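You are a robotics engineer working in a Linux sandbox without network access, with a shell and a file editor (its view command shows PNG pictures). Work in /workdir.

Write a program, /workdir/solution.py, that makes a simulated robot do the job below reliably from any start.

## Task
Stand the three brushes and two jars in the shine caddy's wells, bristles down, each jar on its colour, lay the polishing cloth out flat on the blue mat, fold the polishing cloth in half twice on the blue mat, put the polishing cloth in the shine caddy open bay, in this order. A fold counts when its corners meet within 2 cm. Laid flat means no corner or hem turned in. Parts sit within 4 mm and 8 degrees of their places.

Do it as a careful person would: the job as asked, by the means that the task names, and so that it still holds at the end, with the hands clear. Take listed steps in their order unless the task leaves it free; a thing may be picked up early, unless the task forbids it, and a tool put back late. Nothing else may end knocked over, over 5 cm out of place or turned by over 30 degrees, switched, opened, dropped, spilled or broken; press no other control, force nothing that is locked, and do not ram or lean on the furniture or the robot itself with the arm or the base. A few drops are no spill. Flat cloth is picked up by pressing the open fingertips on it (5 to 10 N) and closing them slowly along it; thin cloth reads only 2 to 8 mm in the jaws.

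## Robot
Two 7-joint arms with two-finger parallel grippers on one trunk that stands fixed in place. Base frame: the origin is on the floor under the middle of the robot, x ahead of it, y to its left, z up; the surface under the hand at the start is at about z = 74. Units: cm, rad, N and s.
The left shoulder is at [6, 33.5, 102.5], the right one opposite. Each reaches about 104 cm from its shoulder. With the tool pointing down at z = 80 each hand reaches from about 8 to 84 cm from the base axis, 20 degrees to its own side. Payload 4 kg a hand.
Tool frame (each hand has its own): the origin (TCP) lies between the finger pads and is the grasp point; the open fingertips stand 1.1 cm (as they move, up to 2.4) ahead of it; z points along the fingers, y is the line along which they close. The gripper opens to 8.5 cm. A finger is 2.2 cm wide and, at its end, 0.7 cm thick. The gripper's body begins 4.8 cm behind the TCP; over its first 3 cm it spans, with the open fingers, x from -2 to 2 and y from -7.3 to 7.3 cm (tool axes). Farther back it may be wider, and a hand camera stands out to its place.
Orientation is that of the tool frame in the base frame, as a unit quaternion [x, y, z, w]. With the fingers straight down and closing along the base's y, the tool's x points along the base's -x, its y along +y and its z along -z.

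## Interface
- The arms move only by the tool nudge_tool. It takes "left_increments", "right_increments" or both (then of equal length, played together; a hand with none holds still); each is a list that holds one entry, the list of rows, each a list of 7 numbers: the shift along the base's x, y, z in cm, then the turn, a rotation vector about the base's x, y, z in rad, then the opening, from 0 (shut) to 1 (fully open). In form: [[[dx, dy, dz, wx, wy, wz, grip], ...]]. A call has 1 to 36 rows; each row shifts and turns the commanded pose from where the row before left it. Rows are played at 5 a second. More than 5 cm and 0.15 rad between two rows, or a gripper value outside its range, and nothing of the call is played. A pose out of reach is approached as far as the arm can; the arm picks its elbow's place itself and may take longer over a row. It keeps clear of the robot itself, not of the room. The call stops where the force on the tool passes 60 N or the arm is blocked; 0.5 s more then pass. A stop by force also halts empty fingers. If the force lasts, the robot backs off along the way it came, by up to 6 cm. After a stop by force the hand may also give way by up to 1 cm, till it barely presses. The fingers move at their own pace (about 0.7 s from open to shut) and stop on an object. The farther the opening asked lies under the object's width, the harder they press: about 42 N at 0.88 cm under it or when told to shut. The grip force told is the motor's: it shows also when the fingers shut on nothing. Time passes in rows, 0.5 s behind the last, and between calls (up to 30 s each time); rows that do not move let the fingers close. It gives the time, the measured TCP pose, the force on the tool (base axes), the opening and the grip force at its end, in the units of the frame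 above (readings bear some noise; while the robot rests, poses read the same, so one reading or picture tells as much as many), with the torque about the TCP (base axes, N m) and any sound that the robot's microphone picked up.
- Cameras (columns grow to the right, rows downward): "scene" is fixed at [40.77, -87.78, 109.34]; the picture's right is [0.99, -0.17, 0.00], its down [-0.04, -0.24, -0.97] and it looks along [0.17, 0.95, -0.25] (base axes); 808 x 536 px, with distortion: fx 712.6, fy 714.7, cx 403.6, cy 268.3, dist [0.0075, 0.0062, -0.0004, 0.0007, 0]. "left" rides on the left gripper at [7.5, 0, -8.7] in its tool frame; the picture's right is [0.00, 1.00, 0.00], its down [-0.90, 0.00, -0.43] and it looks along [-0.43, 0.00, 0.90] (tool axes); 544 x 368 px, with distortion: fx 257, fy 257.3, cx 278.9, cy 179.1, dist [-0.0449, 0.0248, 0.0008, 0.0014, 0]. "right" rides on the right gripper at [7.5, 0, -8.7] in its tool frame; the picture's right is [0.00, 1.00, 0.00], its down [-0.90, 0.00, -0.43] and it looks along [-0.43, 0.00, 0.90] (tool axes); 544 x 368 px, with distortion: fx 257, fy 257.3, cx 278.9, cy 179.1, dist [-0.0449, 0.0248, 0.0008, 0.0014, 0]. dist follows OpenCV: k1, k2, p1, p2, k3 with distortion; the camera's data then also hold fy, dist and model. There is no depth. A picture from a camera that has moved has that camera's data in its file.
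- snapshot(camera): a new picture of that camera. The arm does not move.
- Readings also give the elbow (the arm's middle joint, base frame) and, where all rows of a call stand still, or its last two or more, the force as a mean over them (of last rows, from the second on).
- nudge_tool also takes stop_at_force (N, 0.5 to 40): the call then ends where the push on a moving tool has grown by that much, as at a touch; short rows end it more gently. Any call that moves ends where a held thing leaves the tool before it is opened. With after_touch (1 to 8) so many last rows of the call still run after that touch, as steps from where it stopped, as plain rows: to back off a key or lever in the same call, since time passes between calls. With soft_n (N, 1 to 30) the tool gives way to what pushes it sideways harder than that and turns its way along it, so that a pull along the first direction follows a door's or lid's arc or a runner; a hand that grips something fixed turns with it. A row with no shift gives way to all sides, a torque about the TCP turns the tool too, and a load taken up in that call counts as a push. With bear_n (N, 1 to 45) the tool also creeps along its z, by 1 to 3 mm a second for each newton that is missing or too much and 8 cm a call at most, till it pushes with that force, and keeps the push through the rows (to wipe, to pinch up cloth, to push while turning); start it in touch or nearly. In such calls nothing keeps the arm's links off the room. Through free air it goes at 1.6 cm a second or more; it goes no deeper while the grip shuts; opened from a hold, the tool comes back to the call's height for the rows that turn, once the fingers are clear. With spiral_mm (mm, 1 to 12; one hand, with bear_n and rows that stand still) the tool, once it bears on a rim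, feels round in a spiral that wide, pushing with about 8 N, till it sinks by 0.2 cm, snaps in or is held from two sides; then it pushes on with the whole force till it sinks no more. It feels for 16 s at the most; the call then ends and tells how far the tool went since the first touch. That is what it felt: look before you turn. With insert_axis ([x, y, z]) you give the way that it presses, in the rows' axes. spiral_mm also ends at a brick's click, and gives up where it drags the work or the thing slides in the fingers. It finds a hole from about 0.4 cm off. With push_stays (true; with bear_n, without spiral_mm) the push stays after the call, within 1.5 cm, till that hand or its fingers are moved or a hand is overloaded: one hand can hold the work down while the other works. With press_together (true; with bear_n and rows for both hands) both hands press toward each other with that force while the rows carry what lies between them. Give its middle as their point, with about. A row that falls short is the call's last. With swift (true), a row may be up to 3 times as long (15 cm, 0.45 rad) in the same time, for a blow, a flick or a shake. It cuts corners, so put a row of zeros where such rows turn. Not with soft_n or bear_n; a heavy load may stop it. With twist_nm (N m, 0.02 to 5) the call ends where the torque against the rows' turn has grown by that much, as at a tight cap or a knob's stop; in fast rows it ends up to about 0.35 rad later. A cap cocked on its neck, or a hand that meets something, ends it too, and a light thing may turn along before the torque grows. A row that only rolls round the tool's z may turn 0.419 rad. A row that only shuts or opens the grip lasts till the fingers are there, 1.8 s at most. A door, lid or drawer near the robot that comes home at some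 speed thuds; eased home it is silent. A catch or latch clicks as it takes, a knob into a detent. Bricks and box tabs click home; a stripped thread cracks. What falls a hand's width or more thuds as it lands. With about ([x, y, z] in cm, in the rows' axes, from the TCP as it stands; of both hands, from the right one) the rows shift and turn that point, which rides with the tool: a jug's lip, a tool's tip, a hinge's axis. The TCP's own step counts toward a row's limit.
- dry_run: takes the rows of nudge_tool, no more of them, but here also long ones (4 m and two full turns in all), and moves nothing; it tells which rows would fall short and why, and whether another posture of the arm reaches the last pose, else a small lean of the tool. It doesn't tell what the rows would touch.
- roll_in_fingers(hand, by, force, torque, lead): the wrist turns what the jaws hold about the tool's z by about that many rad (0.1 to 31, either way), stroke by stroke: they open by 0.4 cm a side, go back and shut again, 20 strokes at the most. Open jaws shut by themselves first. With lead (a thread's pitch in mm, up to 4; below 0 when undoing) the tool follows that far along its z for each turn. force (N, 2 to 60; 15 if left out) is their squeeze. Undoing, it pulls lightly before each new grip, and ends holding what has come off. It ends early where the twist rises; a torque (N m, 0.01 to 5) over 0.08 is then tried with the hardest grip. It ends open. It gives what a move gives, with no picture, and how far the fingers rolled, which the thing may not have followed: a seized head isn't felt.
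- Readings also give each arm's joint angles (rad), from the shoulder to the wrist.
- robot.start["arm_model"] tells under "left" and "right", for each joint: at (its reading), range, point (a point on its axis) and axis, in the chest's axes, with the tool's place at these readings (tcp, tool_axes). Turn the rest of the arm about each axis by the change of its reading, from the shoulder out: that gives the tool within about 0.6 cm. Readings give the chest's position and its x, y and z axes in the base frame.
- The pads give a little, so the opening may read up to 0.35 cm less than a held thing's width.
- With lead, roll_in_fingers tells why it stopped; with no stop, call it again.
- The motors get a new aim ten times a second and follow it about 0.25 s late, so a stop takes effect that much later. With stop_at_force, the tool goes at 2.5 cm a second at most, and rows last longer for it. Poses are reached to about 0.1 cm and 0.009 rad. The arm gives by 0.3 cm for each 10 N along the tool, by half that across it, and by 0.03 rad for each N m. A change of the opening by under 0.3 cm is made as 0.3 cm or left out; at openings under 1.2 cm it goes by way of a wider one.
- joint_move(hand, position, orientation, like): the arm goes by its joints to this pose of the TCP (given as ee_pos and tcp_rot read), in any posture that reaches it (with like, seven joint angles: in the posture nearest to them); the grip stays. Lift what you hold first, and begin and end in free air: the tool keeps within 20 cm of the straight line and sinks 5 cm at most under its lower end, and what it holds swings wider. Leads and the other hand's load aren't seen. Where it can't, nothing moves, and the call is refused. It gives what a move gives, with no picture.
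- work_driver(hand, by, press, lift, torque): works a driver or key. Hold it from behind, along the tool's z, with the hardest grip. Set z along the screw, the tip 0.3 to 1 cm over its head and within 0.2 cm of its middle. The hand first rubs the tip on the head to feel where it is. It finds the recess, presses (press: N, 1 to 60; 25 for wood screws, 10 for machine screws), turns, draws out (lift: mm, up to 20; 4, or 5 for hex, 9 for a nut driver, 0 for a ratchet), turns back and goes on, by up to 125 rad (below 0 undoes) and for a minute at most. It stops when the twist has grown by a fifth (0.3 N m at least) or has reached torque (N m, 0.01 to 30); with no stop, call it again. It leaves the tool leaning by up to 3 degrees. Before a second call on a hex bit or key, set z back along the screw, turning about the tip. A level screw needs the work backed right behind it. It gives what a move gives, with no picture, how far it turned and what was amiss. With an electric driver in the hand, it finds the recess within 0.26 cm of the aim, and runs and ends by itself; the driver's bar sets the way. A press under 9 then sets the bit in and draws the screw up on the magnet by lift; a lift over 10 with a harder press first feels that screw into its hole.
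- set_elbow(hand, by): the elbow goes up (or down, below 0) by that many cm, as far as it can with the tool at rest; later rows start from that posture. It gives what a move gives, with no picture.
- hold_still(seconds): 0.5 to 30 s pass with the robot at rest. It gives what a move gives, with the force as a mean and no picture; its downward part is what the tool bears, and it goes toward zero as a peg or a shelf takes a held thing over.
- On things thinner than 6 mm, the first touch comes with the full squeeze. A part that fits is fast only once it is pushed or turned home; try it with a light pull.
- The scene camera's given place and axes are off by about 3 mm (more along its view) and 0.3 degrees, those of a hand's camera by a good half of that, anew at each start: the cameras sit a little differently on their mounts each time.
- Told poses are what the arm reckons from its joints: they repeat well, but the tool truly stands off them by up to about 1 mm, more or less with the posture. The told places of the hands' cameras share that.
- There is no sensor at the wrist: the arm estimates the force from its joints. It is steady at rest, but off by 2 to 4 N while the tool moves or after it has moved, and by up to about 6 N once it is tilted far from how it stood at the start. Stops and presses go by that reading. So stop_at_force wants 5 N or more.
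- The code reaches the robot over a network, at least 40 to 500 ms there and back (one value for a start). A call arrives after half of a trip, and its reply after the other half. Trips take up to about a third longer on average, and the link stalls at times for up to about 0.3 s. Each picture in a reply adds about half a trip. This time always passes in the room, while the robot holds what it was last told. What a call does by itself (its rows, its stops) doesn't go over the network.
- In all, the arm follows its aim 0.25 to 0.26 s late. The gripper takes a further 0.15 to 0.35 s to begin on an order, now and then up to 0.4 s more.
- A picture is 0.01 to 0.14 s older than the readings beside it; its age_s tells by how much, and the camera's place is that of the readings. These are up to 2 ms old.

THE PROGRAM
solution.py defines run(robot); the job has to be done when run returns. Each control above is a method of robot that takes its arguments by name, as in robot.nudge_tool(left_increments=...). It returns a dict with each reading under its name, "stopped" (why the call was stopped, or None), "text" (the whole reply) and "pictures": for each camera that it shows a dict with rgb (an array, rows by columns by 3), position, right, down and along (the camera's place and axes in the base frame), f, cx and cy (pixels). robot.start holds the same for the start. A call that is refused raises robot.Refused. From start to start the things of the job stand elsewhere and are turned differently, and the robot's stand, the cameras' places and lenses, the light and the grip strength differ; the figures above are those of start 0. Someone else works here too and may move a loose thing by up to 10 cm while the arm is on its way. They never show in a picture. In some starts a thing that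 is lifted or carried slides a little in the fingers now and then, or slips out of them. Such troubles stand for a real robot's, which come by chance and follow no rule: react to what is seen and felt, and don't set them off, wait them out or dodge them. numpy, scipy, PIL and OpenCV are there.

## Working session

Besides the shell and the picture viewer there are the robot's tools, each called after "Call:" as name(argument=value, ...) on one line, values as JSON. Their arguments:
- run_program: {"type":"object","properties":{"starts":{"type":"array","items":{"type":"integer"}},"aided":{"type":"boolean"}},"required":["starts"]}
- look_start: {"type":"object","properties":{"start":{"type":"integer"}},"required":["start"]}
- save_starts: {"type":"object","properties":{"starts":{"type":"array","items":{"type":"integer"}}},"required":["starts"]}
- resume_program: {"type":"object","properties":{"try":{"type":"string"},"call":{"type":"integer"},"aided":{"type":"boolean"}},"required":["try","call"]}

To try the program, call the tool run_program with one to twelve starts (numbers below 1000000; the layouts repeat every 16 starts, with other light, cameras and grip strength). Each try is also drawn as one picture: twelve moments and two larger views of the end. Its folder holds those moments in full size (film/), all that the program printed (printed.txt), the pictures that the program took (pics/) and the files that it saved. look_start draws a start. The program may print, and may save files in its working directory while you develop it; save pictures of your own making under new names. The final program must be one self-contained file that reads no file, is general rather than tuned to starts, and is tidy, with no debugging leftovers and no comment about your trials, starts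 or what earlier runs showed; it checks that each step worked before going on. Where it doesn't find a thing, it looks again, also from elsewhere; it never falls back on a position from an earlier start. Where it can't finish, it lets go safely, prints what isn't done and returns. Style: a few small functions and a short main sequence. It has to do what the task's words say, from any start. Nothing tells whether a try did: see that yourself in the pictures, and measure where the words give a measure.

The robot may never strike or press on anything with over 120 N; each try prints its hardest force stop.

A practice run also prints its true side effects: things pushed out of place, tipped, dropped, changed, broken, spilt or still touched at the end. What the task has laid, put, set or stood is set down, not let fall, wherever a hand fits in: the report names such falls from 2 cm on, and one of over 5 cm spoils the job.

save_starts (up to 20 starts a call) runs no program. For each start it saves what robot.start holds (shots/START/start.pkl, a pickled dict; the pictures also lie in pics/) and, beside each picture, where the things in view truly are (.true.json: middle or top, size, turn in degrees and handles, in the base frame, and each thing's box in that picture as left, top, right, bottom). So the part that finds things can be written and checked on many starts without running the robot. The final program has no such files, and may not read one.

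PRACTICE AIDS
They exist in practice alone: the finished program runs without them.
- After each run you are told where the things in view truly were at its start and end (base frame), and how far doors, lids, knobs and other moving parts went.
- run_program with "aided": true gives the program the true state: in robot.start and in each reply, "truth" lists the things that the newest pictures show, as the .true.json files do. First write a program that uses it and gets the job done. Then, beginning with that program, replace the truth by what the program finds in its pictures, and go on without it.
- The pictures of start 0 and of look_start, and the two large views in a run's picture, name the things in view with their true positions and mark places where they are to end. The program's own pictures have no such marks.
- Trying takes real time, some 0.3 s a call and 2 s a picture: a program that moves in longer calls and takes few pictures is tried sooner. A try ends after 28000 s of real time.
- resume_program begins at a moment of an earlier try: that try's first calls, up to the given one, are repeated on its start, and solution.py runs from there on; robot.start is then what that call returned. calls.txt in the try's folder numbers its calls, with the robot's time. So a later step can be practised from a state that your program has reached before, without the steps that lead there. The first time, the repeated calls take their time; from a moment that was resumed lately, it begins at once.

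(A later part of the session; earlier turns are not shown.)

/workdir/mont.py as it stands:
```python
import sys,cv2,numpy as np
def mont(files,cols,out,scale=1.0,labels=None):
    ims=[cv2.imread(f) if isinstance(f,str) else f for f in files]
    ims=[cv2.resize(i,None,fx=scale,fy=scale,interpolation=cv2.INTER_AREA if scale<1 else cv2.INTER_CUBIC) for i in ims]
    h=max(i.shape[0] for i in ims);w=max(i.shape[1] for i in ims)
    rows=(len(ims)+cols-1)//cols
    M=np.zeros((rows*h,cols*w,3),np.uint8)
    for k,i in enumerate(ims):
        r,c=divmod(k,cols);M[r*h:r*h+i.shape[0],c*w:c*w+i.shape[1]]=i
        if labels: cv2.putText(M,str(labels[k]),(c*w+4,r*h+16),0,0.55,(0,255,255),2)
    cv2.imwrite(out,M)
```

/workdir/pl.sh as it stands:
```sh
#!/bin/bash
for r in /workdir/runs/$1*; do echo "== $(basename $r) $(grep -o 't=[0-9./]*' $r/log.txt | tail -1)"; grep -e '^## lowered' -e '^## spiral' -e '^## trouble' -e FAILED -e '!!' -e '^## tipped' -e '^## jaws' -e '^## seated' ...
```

Call:
run_program(starts=[4,11,12,13], aided=true)

```text
start 4: the program ran to its end; ended at 412 s after 204 calls; force stops 0; side effects: none; picture: runs/035_start4/film.png
truly, at the start (base frame, cm): black cream jar middle [65.2, -13.6, 76.9], turned 0.0 degrees; brown cream jar middle [57.4, -13.6, 76.9], turned 0.0 degrees; dauber brush middle [71.8, -13.3, 78.7], turned -90.0 degrees; dauber brush middle [71.8, -21.3, 78.7], turned -90.0 degrees; shine brush middle [61.2, -21.3, 76.8], turned 0.0 degrees; polishing cloth middle [77.2, 4.6, 76.1], its own corners [[70.2, 12.6, 77.3], [68.8, 5.5, 74.2], [83.0, 1.4, 74.2], [86.7, 10.8, 76.1]], 25% lying open; blue mat top [70.8, 13.0, 74.1], turned -90.0 degrees; shine caddy open bay top [64.3, -17.3, 74.8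], turned 0.0 degrees; thumb nut middle [55.8, -31.2, 74.7], turned -90.0 degrees; spacer middle [55.8, -36.8, 75.7], turned -90.0 degrees; thumb nut middle [62.0, -31.2, 74.7], turned -90.0 degrees; spacer middle [62.0, -36.8, 75.7], turned -90.0 degrees; thumb nut middle [68.2, -31.2, 74.7], turned -90.0 degrees; spacer middle [68.2, -36.8, 75.7], turned -90.0 degrees; sole brush middle [56.3, -46.5, 76.0], turned -88.0 degrees; sole brush middle [62.5, -46.5, 76.0], turned -91.0 degrees
truly, at the end (base frame, cm): black cream jar middle [78.5, -11.7, 76.9], turned 0.0 degrees; brown cream jar middle [58.5, -12.1, 77.2], turned 103.0 degrees; dauber brush middle [74.8, -19.9, 77.5], turned -94.0 degrees; dauber brush middle [85.7, -17.6, 78.7], turned -90.0 degrees; shine brush middle [82.2, -23.5, 76.8], turned -1.0 degrees; polishing cloth middle [77.2, 4.6, 76.1], its own corners [[70.2, 12.6, 77.3], [68.8, 5.5, 74.2], [83.0, 1.4, 74.2], [86.7, 10.8, 76.1]], 25% lying open; blue mat top [70.8, 13.0, 74.1], turned -90.0 degrees; shine caddy open bay top [64.3, -17.3, 74.8], turned 0.0 degrees; shine caddy middle [71.0, -17.3, 75.4], turned 0.0 degrees; navy cream jar middle [57.3, 36.3, 76.1], turned -90.0 degrees; thumb nut middle [68.2, -31.2, 74.7], turned -90.0 degrees; thumb nut middle [62.0, -31.2, 74.7], turned -90.0 degrees; thumb nut middle [74.4, -31.2, 74.7], turned -90.0 degrees; spacer middle [68.2, -36.8, 75.7], turned -90.0 degrees; thumb nut middle [55.8, -31.2, 74.7], turned -90.0 degrees; spacer middle [62.0, -36.8, 75.7], turned -90.0 degrees

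start 11: the program ran to its end; ended at 457 s after 248 calls; force stops 0; side effects: none; picture: runs/035_start11/film.png
truly, at the start (base frame, cm): black cream jar middle [65.2, -23.6, 76.9], turned 0.0 degrees; brown cream jar middle [57.4, -23.6, 76.9], turned 0.0 degrees; dauber brush middle [71.8, -23.3, 78.7], turned -90.0 degrees; dauber brush middle [71.8, -31.3, 78.7], turned -90.0 degrees; shine brush middle [61.2, -31.3, 76.8], turned 0.0 degrees; polishing cloth middle [78.1, -6.7, 76.0], its own corners [[73.6, 1.4, 74.2], [69.3, -7.6, 74.5], [84.9, -9.7, 74.2], [84.1, 0.9, 74.3]], 24% lying open; blue mat top [70.8, 3.0, 74.1], turned -90.0 degrees; shine caddy open bay top [64.3, -27.3, 74.8], turned 0.0 degrees; navy cream jar middle [57.3, 26.3, 76.1], turned -90.0 degrees; thumb nut middle [55.8, -41.2, 74.7], turned -90.0 degrees; suede brush middle [68.3, 26.3, 76.0], turned -2.0 degrees; spacer middle [55.8, -46.8, 75.7], turned -90.0 degrees; thumb nut middle [62.0, -41.2, 74.7], turned -90.0 degrees; spacer middle [62.0, -46.8, 75.7], turned -90.0 degrees; sole brush middle [56.3, -56.5, 76.0], turned -88.0 degrees; thumb nut middle [68.2, -41.2, 74.7], turned -90.0 degrees
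truly, at the end (base frame, cm): black cream jar middle [62.2, -27.3, 76.9], turned 56.0 degrees; brown cream jar middle [56.2, -27.1, 77.2], turned -179.0 degrees; dauber brush middle [78.7, -27.0, 78.7], turned -89.0 degrees; dauber brush middle [85.7, -27.0, 78.7], turned -89.0 degrees; shine brush middle [82.6, -32.9, 76.8], turned 1.0 degrees; polishing cloth middle [78.1, -6.7, 76.0], its own corners [[73.6, 1.4, 74.2], [69.3, -7.6, 74.5], [84.9, -9.7, 74.2], [84.1, 0.9, 74.3]], 24% lying open; blue mat top [70.8, 3.0, 74.1], turned -90.0 degrees; shine caddy open bay top [64.5, -27.1, 74.8], turned 1.0 degrees; shine caddy middle [71.2, -27.0, 75.4], turned 1.0 degrees; thumb nut middle [68.2, -41.2, 74.7], turned -90.0 degrees; thumb nut middle [74.4, -41.2, 74.7], turned -90.0 degrees; brown carton back bottom flap middle [57.9, 44.0, 75.2], turned to 0.0 degrees (shut 90.0, open 0.0); brown carton right bottom flap middle [58.3, 40.5, 74.5], turned to -0.0 degrees (shut 90.0, open 0.0); navy cream jar middle [57.3, 26.3, 76.1], turned -90.0 degrees; spacer middle [68.2, -46.8, 75.7], turned -90.0 degrees; thumb nut middle [55.8, -41.2, 74.7], turned -90.0 degrees
truly, parts that move: brown carton back bottom flap turns from 90 (shut) to 0 (open) degrees: 0 at the start, 0 to 0 on the way, 0 at the end; brown carton right bottom flap turns from 90 (shut) to 0 (open) degrees: -0 at the start, -0 to -0 on the way, -0 at the end; brown carton back wall turns from 90 (shut) to 0 (open) degrees: 178 at the start, 178 to 178 on the way, 178 at the end; brown carton right wall turns from 90 (shut) to 0 (open) degrees: 2 at the start, 2 to 2 on the way, 2 at the end

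start 12: the program ran to its end; ended at 443 s after 188 calls; force stops 0; side effects: none; picture: runs/035_start12/film.png
truly, at the start (base frame, cm): black cream jar middle [65.2, -18.6, 76.9], turned 0.0 degrees; brown cream jar middle [57.4, -18.6, 76.9], turned 0.0 degrees; dauber brush middle [71.8, -18.3, 78.7], turned -90.0 degrees; dauber brush middle [71.8, -26.3, 78.7], turned -90.0 degrees; shine brush middle [61.2, -26.3, 76.8], turned 0.0 degrees; polishing cloth middle [71.8, 0.0, 76.1], its own corners [[63.2, 4.9, 74.2], [62.9, -0.8, 74.2], [78.3, -0.5, 74.4], [77.1, 9.5, 74.7]], 27% lying open; blue mat top [70.8, 8.0, 74.1], turned -90.0 degrees; shine caddy open bay top [64.3, -22.3, 74.8], turned 0.0 degrees; navy cream jar middle [57.3, 31.3, 76.1], turned -90.0 degrees; suede brush middle [68.3, 31.3, 76.0], turned -2.0 degrees; thumb nut middle [55.8, -36.2, 74.7], turned -90.0 degrees; spacer middle [55.8, -41.8, 75.7], turned -90.0 degrees; lace box middle [81.0, 31.3, 75.3], turned 2.0 degrees; shiny stud middle [95.4, 9.8, 90.8], turned -90.0 degrees; thumb nut middle [62.0, -36.2, 74.7], turned -90.0 degrees; brown carton right bottom flap middle [58.3, 45.5, 74.5], turned to -0.0 degrees (shut 90.0, open 0.0)
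truly, at the end (base frame, cm): black cream jar middle [78.5, -16.7, 76.9], turned 0.0 degrees; brown cream jar middle [85.7, -16.7, 76.9], turned 9.0 degrees; dauber brush middle [78.3, -22.6, 78.7], turned 95.0 degrees; dauber brush middle [85.6, -22.5, 78.7], turned 178.0 degrees; shine brush middle [82.0, -28.3, 76.8], turned 0.0 degrees; polishing cloth middle [71.8, 0.0, 76.1], its own corners [[63.2, 4.9, 74.2], [62.9, -0.8, 74.2], [78.3, -0.5, 74.4], [77.1, 9.5, 74.7]], 27% lying open; blue mat top [70.8, 8.0, 74.1], turned -90.0 degrees; shine caddy open bay top [64.4, -22.3, 74.8], turned 0.0 degrees; shine caddy middle [71.0, -22.3, 75.4], turned 0.0 degrees; thumb nut middle [74.4, -36.2, 74.7], turned -90.0 degrees; thumb nut middle [68.2, -36.2, 74.7], turned -90.0 degrees; spacer middle [74.4, -41.8, 75.7], turned -90.0 degrees; shiny stud middle [95.3, -12.0, 76.7], turned -90.0 degrees; navy cream jar middle [57.3, 31.3, 76.1], turned -90.0 degrees; thumb nut middle [62.0, -36.2, 74.7], turned -90.0 degrees; spacer middle [68.2, -41.8, 75.7], turned -90.0 degrees
truly, parts that move: brown carton right bottom flap turns from 90 (shut) to 0 (open) degrees: -0 at the start, -0 to -0 on the way, -0 at the end; brown carton back bottom flap turns from 90 (shut) to 0 (open) degrees: 0 at the start, 0 to 0 on the way, 0 at the end; brown carton right wall turns from 90 (shut) to 0 (open) degrees: 2 at the start, 2 to 2 on the way, 2 at the end; brown carton back wall turns from 90 (shut) to 0 (open) degrees: 178 at the start, 178 to 178 on the way, 178 at the end; brown carton right top flap turns from 90 (shut) to 0 (open) degrees: -0 at the start, -0 to -0 on the way, -0 at the end; brown carton back top flap turns from 90 (shut) to 0 (open) degrees: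 0 at the start, 0 to 0 on the way, 0 at the end

start 13: the program ran to its end; ended at 430 s after 218 calls; force stops 0; side effects: bs nut1 was pushed out of place; picture: runs/035_start13/film.png
truly, at the start (base frame, cm): black cream jar middle [65.2, -18.6, 76.9], turned 0.0 degrees; brown cream jar middle [57.4, -18.6, 76.9], turned 0.0 degrees; dauber brush middle [71.8, -18.3, 78.7], turned -90.0 degrees; dauber brush middle [71.8, -26.3, 78.7], turned -90.0 degrees; shine brush middle [61.2, -26.3, 76.8], turned 0.0 degrees; polishing cloth middle [80.2, -0.4, 76.3], its own corners [[72.9, 5.5, 74.2], [72.4, -3.8, 74.2], [89.0, -1.2, 74.4], [84.7, 10.0, 74.2]], 29% lying open; blue mat top [70.8, 8.0, 74.1], turned -90.0 degrees; shine caddy open bay top [64.3, -22.3, 74.8], turned 0.0 degrees; thumb nut middle [55.8, -36.2, 74.7], turned -90.0 degrees; spacer middle [55.8, -41.8, 75.7], turned -90.0 degrees; thumb nut middle [62.0, -36.2, 74.7], turned -90.0 degrees; spacer middle [62.0, -41.8, 75.7], turned -90.0 degrees; sole brush middle [56.3, -51.5, 76.0], turned -88.0 degrees; thumb nut middle [68.2, -36.2, 74.7], turned -90.0 degrees; navy cream jar middle [57.3, 31.3, 76.1], turned -90.0 degrees; spacer middle [68.2, -41.8, 75.7], turned -90.0 degrees
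truly, at the end (base frame, cm): black cream jar middle [78.5, -16.5, 76.9], turned 1.0 degrees; brown cream jar middle [85.7, -16.6, 76.9], turned 0.0 degrees; dauber brush middle [80.0, -21.5, 79.4], turned -146.0 degrees; dauber brush middle [85.5, -22.4, 78.7], turned -87.0 degrees; shine brush middle [82.1, -28.2, 76.8], turned 0.0 degrees; polishing cloth middle [80.2, -0.4, 76.3], its own corners [[72.9, 5.5, 74.2], [72.4, -3.8, 74.2], [89.0, -1.2, 74.4], [84.7, 10.0, 74.2]], 29% lying open; blue mat top [70.8, 8.0, 74.1], turned -90.0 degrees; shine caddy open bay top [64.4, -22.3, 74.8], turned 0.0 degrees; shine caddy middle [71.0, -22.3, 75.4], turned 0.0 degrees; thumb nut middle [60.5, -22.2, 75.5], turned -44.0 degrees; thumb nut middle [68.2, -36.2, 74.7], turned -90.0 degrees; thumb nut middle [74.4, -36.2, 74.7], turned -90.0 degrees; navy cream jar middle [57.3, 31.3, 76.1], turned -90.0 degrees; spacer middle [68.2, -41.8, 75.7], turned -90.0 degrees; brown carton right bottom flap middle [58.3, 45.5, 74.5], turned to -0.0 degrees (shut 90.0, open 0.0); thumb nut middle [55.8, -36.2, 74.7], turned -90.0 degrees
truly, parts that move: brown carton right bottom flap turns from 90 (shut) to 0 (open) degrees: -0 at the start, -0 to -0 on the way, -0 at the end; brown carton back bottom flap turns from 90 (shut) to 0 (open) degrees: 0 at the start, 0 to 0 on the way, 0 at the end; brown carton right wall turns from 90 (shut) to 0 (open) degrees: 2 at the start, 2 to 2 on the way, 2 at the end
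```

```bash
cd /workdir && ./pl.sh 035 | sed 's/trouble dropped;//g' | cut -c1-1500
```

```text
== 035_start11 t=456.2/579
jaws [1.45, -1.47];L-0.17;drop 3.6 [('shine', 19, [79.0, -33.3, 78.2])];drop 3.6 [('shine', 22, [73.6, -33.7, 78.4])];drop 3.6 [('shine', 21, [78.4, -33.1, 78.3])];drop 3.6 [('shine', 20, [78.8, -33.3, 78.2])];L0.02;L[ 0.6 -1.1 0.9; !! ['the right tool went since the first touch: [-0.08, -0.19, -1.98]', 'stopped in row 2 (right hand): it sank and bears again, or is held from two ;spiral [ 0. -0.2 -0.16] [ 0.7 -1.3 -1. ];drop 4.8 [('brown', 90, [72.2, -25.1, 77.2])];drop 4.8 [('black', 90, [69.0, -22.9, 77.2]), ('brown', 90, [72.5, -28.2, 77.2])];tipped 0.66 [ 69.12 -22.85 74.33 -59.14] 90 2.40 [];tipped 0.68 [ 72.58 -28.13 74.54 -168.33] 90 2.40 [];tipped 0.5 [ 72.58 -33.34 72.11 -89.12] 90 2.40 [];trouble the fingers met something on their way to the jar;tipped 0.48 [ 72.7 -33.31 72.5 -89.23] 90 2.40 [];trouble the jar is not to be made out;tipped 0.55 [ 60.24 -27.65 71.99 0.27] 90 2.40 [];trouble the fingers met something on their way to the jar;tipped 0.47 [ 60.16 -27.03 72.7 -82.91] 40 3.15 [];trouble the jar is not to be made out;tipped 0.51 [ 61.3 -26.57 74.99 -93.29] 90 2.40 [];tipped 0.55 [ 61.8 -27.15 74.45 0.55] 90 2.40 [];tipped 0.56 [ 76.92 -21.21 69.26 0. ] 180 2.10 [];trouble the fingers met something on their way to the jar;tipped 0.5 [ 72.64 -33.3 72.39 -89.65] 90 2.40 [];trouble the fingers met something on their way to the jar;tipped 0.76 [ 62.38 -27.37 74.53 -178.93] 90 2.40 [];trouble the jar slipped out of the fingers;FAILED not all parts stand in their w
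== 035_start12 t=441.0/526
jaws [1.58, -1.46];drop 1.8 [('daube', 97, [68.1, -22.6, 76.1])];drop 1.8 [('daube', 97, [68.1, -22.6, 76.1])];L; !! ['the right tool went since the first touch: [-0.24, 0.11, -0.18]'];spiral [-0.19 0.21 1.51] [-2. -1.7 6.5];L-0.37;drop 4.8 [('daube', 97, [71.1, -18.5, 76.1]), ('daube', 97, [69.2, -24.8, 76.1])];drop 4.8 [('daube', 97, [68.5, -18.3, 76.1]), ('daube', 97, [69.2, -24.8, 76.1])];L-0.08;L[-2.2 -0.3 -1.6;tipped 0.96 [ 68.75 -24.75 74.07 173.24] 98 1.20 [{'name': 'dauber brush', 'centre': [68;trouble the fingers met something on their way to the dauber brush;tipped 0.94 [ 68.75 -24.78 74.06 173.42] 98 1.20 [{'name': 'dauber brush', 'centre': [68;trouble the fingers met something on their way to the dauber brush;tipped 0.96 [ 68.74 -24.77 74.08 173.27] 98 1.20 [{'name': 'dauber brush', 'centre': [68;L[ 0.2 0.8 -1.5;tipped 0.91 [ 67.98 -17.07 75.08 107.23] 98 1.20 [{'name': 'dauber brush', 'centre': [68; !! ['right hand out of reach, approached as far as the arm can: row 27 (row 27: joint 6 at its end (1 is at the shoulder); sh'];L-0.03;d0.77;s0.8;d0.62;j1.0;j1.0;
== 035_start13 t=428.1/501
jaws [1.41, -1.61];L-0.15;drop 3.6 [('shine', 15, [80.6, -28.2, 78.0])];L[-0.5 0.4 4.4;drop 1.8 [('daube', 27, [77.0, -22.5, 79.6])];L[-0.8 0.2 1. ;drop 4.8 [('daube', 27, [77.0, -22.4, 79.7])];L[-1.4 0.8 1.7;tipped 0.65 [ 61.01 -35.3 71.66 132.24] 25 3.51 [{'name': 'dauber brush', 'centre': [76.;tipped 0.57 [ 77.66 -23.75 77.14 -109.26] 25 3.51 [{'name': 'dauber brush', 'centre': [7;trouble the fingers met something on their way to the dauber brush;tipped 0.9 [ 76.37 -24.13 76.5 -144.33] 50 3.18 [{'name': 'dauber brush', 'centre': [76.5, -23.9, 79.1];drop 1.7 [];drop 1.7 [('daube', 39, [80.0, -21.5, 79.4])];tipped 0.71 [ 80.08 -21.52 76.07 30.22] 25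 3.51 [{'name': 'dauber brush', 'centre': [80.;trouble the fingers met something on their way to the dauber brush;tipped 0.71 [ 80.05 -21.51 75.8 30.85] 25 3.51 [{'name': 'dauber brush', 'centre': [80.0;trouble the fingers met something on their way to the dauber brush;tipped 0.71 [ 80.09 -21.49 75.96 31.4 ] 25 3.51 [{'name': 'dauber brush', 'centre': [80.;trouble the fingers met something on their way to the dauber brush;tipped 0.73 [ 80.09 -21.51 76.11 30.96] 25 3.51 [{'name': 'dauber brush', 'centre': [80.;trouble the fingers met something on their way to the dauber brush;tipped 0.71 [ 80.07 -21.49 75.93 31.5 ] 25 3.51 [{'name': 'dauber brush', 'centre': [80.;trouble the fingers met something on their way to the dauber brush;tipped 0.76 [ 80.56 -21.1 74.33 33.29] 50 3.18 [{'name': 'dauber brush', 'centre': [80.0, -21.5, 79.4],;
== 035_start4 t=410.4/475
jaws [1.42, -1.53];L;drop 3.6 [];drop 3.6 [('shine', 23, [73.6, -23.2, 78.4])];L-0.29;trouble the dauber brush slipped out of the fingers;drop 4.8 [('brown', 90, [58.7, -12.5, 77.2]), ('daube', 97, [67.3, -17.5, 76.1])];L-0.08;tipped 0.92 [ 66.93 -17.5 73.95 -180.09] 98 1.20 [{'name': 'dauber brush', 'centre': [67; !! ['right hand out of reach, approached as far as the arm can: row 23 (row 23: joint 6 at its end (1 is at the shoulder); sh'];drop 1.7 [('brown', 90, [58.5, -12.1, 77.2]), ('daube', 70, [74.9, -19.9, 77.5])];tipped 0.87 [ 75.72 -20.12 74.69 -17.18] 75 2.27 [{'name': 'dauber brush', 'centre': [74.9, -19.9, 77.;trouble the fingers met something on their way to the dauber brush;tipped 0.89 [ 75.71 -20.14 74.7 -17.4 ] 75 2.27 [{'name': 'dauber brush', 'centre': [74.9;trouble the fingers met something on their way to the dauber brush;tipped 0.87 [ 75.72 -20.16 74.71 -17.36] 75 2.27 [{'name': 'dauber brush', 'centre':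 [74.9, -19.9, 77.;trouble the fingers met something on their way to the dauber brush;tipped 0.89 [ 75.72 -20.14 74.73 -17.34] 75 2.27 [{'name': 'dauber brush', 'centre': [74.;trouble the fingers met something on their way to the dauber brush;tipped 0.87 [ 75.71 -20.13 74.72 -17.61] 75 2.27 [{'name': 'dauber brush', 'centre': [74.9, -19.9, 77.;trouble the fingers met something on their way to the dauber brush;tipped 0.91 [ 75.72 -20.13 74.74 -17.37] 75 2.27 [{'name': 'dauber brush', 'centre': [74.;trouble the fingers met something on their way to the daube
```

```bash
cd /workdir && python3 - <<'E'
import cv2,glob,sys,re,json
sys.path.insert(0,'/workdir')
from mont import *
ims=[];labs=[];keep=[]
for s,idx in ((11,(0,1,2,4,6,10)),(12,(0,3)),(13,(1,3)),(4,(1,))):
    L=open(f'/workdir/runs/035_start{s}/log.txt').read().split('\n'); fs=sorted(glob.glob(f'/workdir/runs/035_start{s}/pics/*right.png'))[1:]
    k=-1;n=-1
    for l in L:
        if 'snap right' in l: k+=1
        if l.startswith('## caddy'): cad=[float(x) for x in l.split('[')[1].split(']')[0].split()]; ov=fs[k]
        if l.startswith('## tipped'):
            n+=1
            if n in idx:
                ims.append(cv2.imread(fs[k])[50:310,140:420]); labs.append(f"{s}.{n}"); keep.append((fs[k],ov,cad))
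json.dump(keep,open('dev/tipped.json','w'))
mont(ims,4,'/workdir/v/a.png',1,labs)
E
```

```text
(no output)
```

View /workdir/v/a.png

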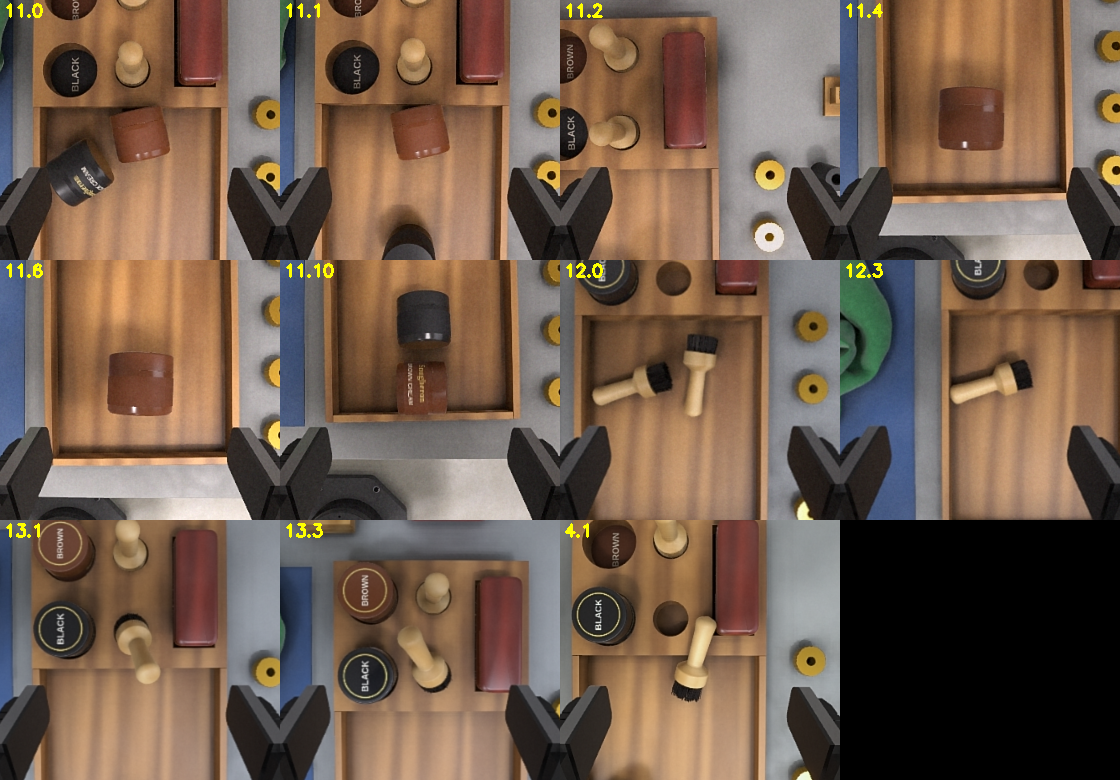

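```bash
cd /workdir && cat src/motion.py src/vision.py
```

```text
from collections import namedtuple

import cv2
import numpy as np
from scipy.optimize import least_squares
from scipy.spatial.transform import Rotation

HANDS = ("left", "right")
OTHER = {"left": "right", "right": "left"}
SIDE = {"left": 1, "right": -1}
TABLE = 74.0
MAT = TABLE + 0.1
OPEN = 8.5
WRIST_TO_TCP = 30.95
WRIST_REACH = 71.5
CAMERA_ON_TOP = Rotation.from_quat([1, 0, 0, 0])
UP = np.array([0.0, 0.0, 1.0])
CAMERA = np.array([7.5, 0.0, -8.7])


class Failed(Exception):
    """A step did not work out."""


# ---------------------------------------------------------------- geometry

def unit(v):
    return np.asarray(v, float) / (np.linalg.norm(v) + 1e-9)


def heading(degrees):
    return np.array([np.cos(np.radians(degrees)), np.sin(np.radians(degrees))])


def bearing(v):
    return np.degrees(np.arctan2(v[1], v[0]))


def wrap(degrees, period=360):
    return (degrees + period / 2) % period - period / 2


def at(xy, z):
    return np.array([xy[0], xy[1], z], float)


def aim(yaw=0, lean=0, roll=0):
    """Tool pointing down, camera on the far side, leaning forward along the yaw (degrees)."""
    return Rotation.from_euler("ZXY", [yaw, roll, -lean], degrees=True) * CAMERA_ON_TOP


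def angles(turn):
    yaw, roll, pitch = (turn * CAMERA_ON_TOP.inv()).as_euler("ZXY", degrees=True)
    return np.array([yaw, -pitch, roll])


def shoulder(hand):
    return np.array([6.0, 33.5 * SIDE[hand], 102.5])


def reaches(hand, point, turn):
    wrist = point - WRIST_TO_TCP * turn.apply(UP)
    return np.linalg.norm(wrist - shoulder(hand)) < WRIST_REACH


def least_lean(hand, points, yaw, least=0):
    """The smallest lean with which the hand reaches all the points, or None."""
    for lean in range(least, 56):
        if all(reaches(hand, p, aim(yaw, lean)) for p in points):
            return lean
    return None


def tip_ahead(gap):
    """How far the fingertips stand ahead of the TCP at this opening."""
    return 2.4 - 1.3 * (gap / OPEN) ** 2


# ---------------------------------------------------------------- arms

class Arms:
    """Moves both hands along straight legs and keeps track of their commanded poses."""

    def __init__(self, robot):
        self.robot = robot
        self.reading = robot.start
        self.place, self.turn, self.gap = {}, {}, {}
        self.camera_shift = {hand: 0.0 for hand in HANDS}
        for hand in HANDS:
            self.sync(hand)
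            self.gap[hand] = OPEN

    def sync(self, hand):
        self.place[hand] = self.tcp(hand)
        self.turn[hand] = Rotation.from_quat(self.reading[hand + "_tcp_rot"])

    def tcp(self, hand):
        return np.array(self.reading[hand + "_ee_pos"], float)

    def width(self, hand):
        return self.reading[hand + "_finger_gap"]

    def force(self, hand):
        return np.array(self.reading[hand + "_ft_force"], float)

    def look(self, camera):
        picture = dict(self.robot.snapshot(camera=camera)["pictures"][camera])
        picture["position"] = np.array(picture["position"]) + self.camera_shift.get(camera, 0) * np.array(picture["right"])
        return picture

    def play(self, rows, **options):
        """Plays rows for one or both hands; True if all of them were played in full."""
        for first in range(0, len(next(iter(rows.values()))), 36):
            part = {hand: np.array(own[first:first + 36], float) for hand, own in rows.items()}
            self.reading = self.robot.nudge_tool(
                **{hand + "_increments": [own.tolist()] for hand, own in part.items()}, **options)
            cut = bool(self.reading["stopped"]) or "out of reach" in self.reading["text"]
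            for hand, own in part.items():
                self.place[hand] = self.place[hand] + own[:, :3].sum(0)
                for row in own:
                    self.turn[hand] = Rotation.from_rotvec(row[3:6]) * self.turn[hand]
                self.gap[hand] = own[-1, 6] * OPEN
                if cut or np.linalg.norm(self.place[hand] - self.tcp(hand)) > 0.8:
                    self.sync(hand)
            if cut:
                return False
        return True

    def move(self, *legs, step=4.0, ease=False, rest=0, **options):
        """Each leg maps hands to (place, turn, gap), where None or a missing item means no change."""
        hands = [hand for hand in HANDS if any(hand in leg for leg in legs)]
        now = {hand: (self.place[hand], self.turn[hand], self.gap[hand]) for hand in hands}
        rows = {hand: [] for hand in hands}
        for leg in legs:
            goal = {hand: [old if new is None else new for old, new in
                           zip(now[hand], [*leg.get(hand, ()), None, None, None])] for hand in hands}
            count = max(self.rows_needed(now[hand], goal[hand], step) for hand in hands)
            share = np.linspace(0, 1, int(np.ceil(count * (1.6 if ease else 1))) + 1)
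            if ease:
                share = (1 - np.cos(np.pi * share)) / 2
            for hand in hands:
                rows[hand] += self.rows_between(now[hand], goal[hand], share)
            now = goal
        for hand in hands:
            rows[hand] += [[0] * 6 + [now[hand][2] / OPEN]] * rest
        return self.play(rows, **options)

    @staticmethod
    def rows_needed(start, goal, step):
        yaw, lean, roll = np.abs(angles(goal[1]) - angles(start[1]))
        return max(1, np.linalg.norm(np.subtract(goal[0], start[0])) / step, (np.hypot(yaw, lean) + roll) / 8.2)

    @staticmethod
    def rows_between(start, goal, share):
        shifts = np.outer(np.diff(share), np.subtract(goal[0], start[0]))
        turns = [aim(*((1 - s) * angles(start[1]) + s * angles(goal[1]))) for s in share]
        return [[*shift, *(after * before.inv()).as_rotvec(), goal[2] / OPEN]
                for shift, before, after in zip(shifts, turns, turns[1:])]

    def raise_elbows(self, hands=HANDS):
        for hand in hands:
            self.reading = self.robot.set_elbow(hand=hand, by=30)

    def turn_cameras_up(self):
        """Half a turn of each wrist, the way its joint allows, so that leaning lifts the camera."""
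        self.play({hand: [[0, 0, 0, 0, 0, np.sign(self.reading[hand + "_joint angles"][6]) * SIDE[hand] * np.pi / 8, 1]] * 8
                   for hand in HANDS})


# ---------------------------------------------------------------- pictures

def project(picture, points):
    """Pixel coordinates of points given in the base frame."""
    ray = np.asarray(points, float) - picture["position"]
    depth = np.maximum(ray @ picture["along"], 1e-3)
    x = np.clip(ray @ picture["right"] / depth, -2, 2)
    y = np.clip(ray @ picture["down"] / depth, -2, 2)
    k1, k2, p1, p2, k3 = picture["dist"]
    r2 = x * x + y * y
    gain = 1 + r2 * (k1 + r2 * (k2 + r2 * k3))
    u = x * gain + 2 * p1 * x * y + p2 * (r2 + 2 * x * x)
    v = y * gain + 2 * p2 * x * y + p1 * (r2 + 2 * y * y)
    return np.stack([picture["f"] * u + picture["cx"], picture["fy"] * v + picture["cy"]], -1)


def rays(picture, pixels):
    """Unit directions in the base frame of the lines of sight through the pixels."""
    lens = np.array([[picture["f"], 0, picture["cx"]], [0, picture["fy"], picture["cy"]], [0, 0, 1]])
    flat = cv2.undistortPoints(np.asarray(pixels, float).reshape(-1, 1, 2), lens, np.asarray(picture["dist"], float))
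    sight = flat[:, 0] @ np.array([picture["right"], picture["down"]]) + picture["along"]
    return sight / np.linalg.norm(sight, axis=1, keepdims=True)


def sample(picture, points):
    """Colours that the picture shows at a 2-D array of points; black outside it."""
    pixels = project(picture, points).astype(np.float32)
    return cv2.remap(picture["rgb"], pixels[..., 0], pixels[..., 1], cv2.INTER_LINEAR)


class Plan:
    """A picture redrawn as a map of the level plane at height z."""

    def __init__(self, picture, z, low, high, cell=0.1):
        self.low, self.cell = np.array(low, float), cell
        x, y = np.meshgrid(np.arange(low[0], high[0], cell), np.arange(low[1], high[1], cell))
        self.xy = np.dstack([x, y])
        self.rgb = sample(picture, np.dstack([x, y, np.full_like(x, z)]))

    def lookup(self, layer, spots):
        """The values of a layer of this map at spots given in cm."""
        cells = np.clip(np.round((spots - self.low) / self.cell).astype(int), 0, np.array(layer.shape[1::-1]) - 1)
        return layer[cells[..., 1], cells[..., 0]]

    def outlines(self, mask, least_area):
        """Outlines of the mask's patches in cm, the largest first."""
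        mask = cv2.morphologyEx(mask.astype(np.uint8), cv2.MORPH_OPEN, np.ones((3, 3), np.uint8))
        found = cv2.findContours(mask, cv2.RETR_EXTERNAL, cv2.CHAIN_APPROX_NONE)[0]
        found = [c[:, 0] * self.cell + self.low for c in found]
        return sorted((c for c in found if area(c) > least_area), key=area, reverse=True)


def area(outline):
    return cv2.contourArea(outline.astype(np.float32))


def disc(radius):
    return cv2.getStructuringElement(cv2.MORPH_ELLIPSE, (2 * radius + 1, 2 * radius + 1))


def channels(rgb):
    return cv2.split(cv2.GaussianBlur(rgb, (0, 0), 1.0).astype(np.float32) + 4)


def green(rgb):
    r, g, b = channels(rgb)
    return (g > 1.17 * r) & (g > 1.04 * b) & (g > 25)


def blue(rgb):
    r, g, b = channels(rgb)
    return (b > 1.45 * r) & (b > 1.2 * g) & (b > 40)
```

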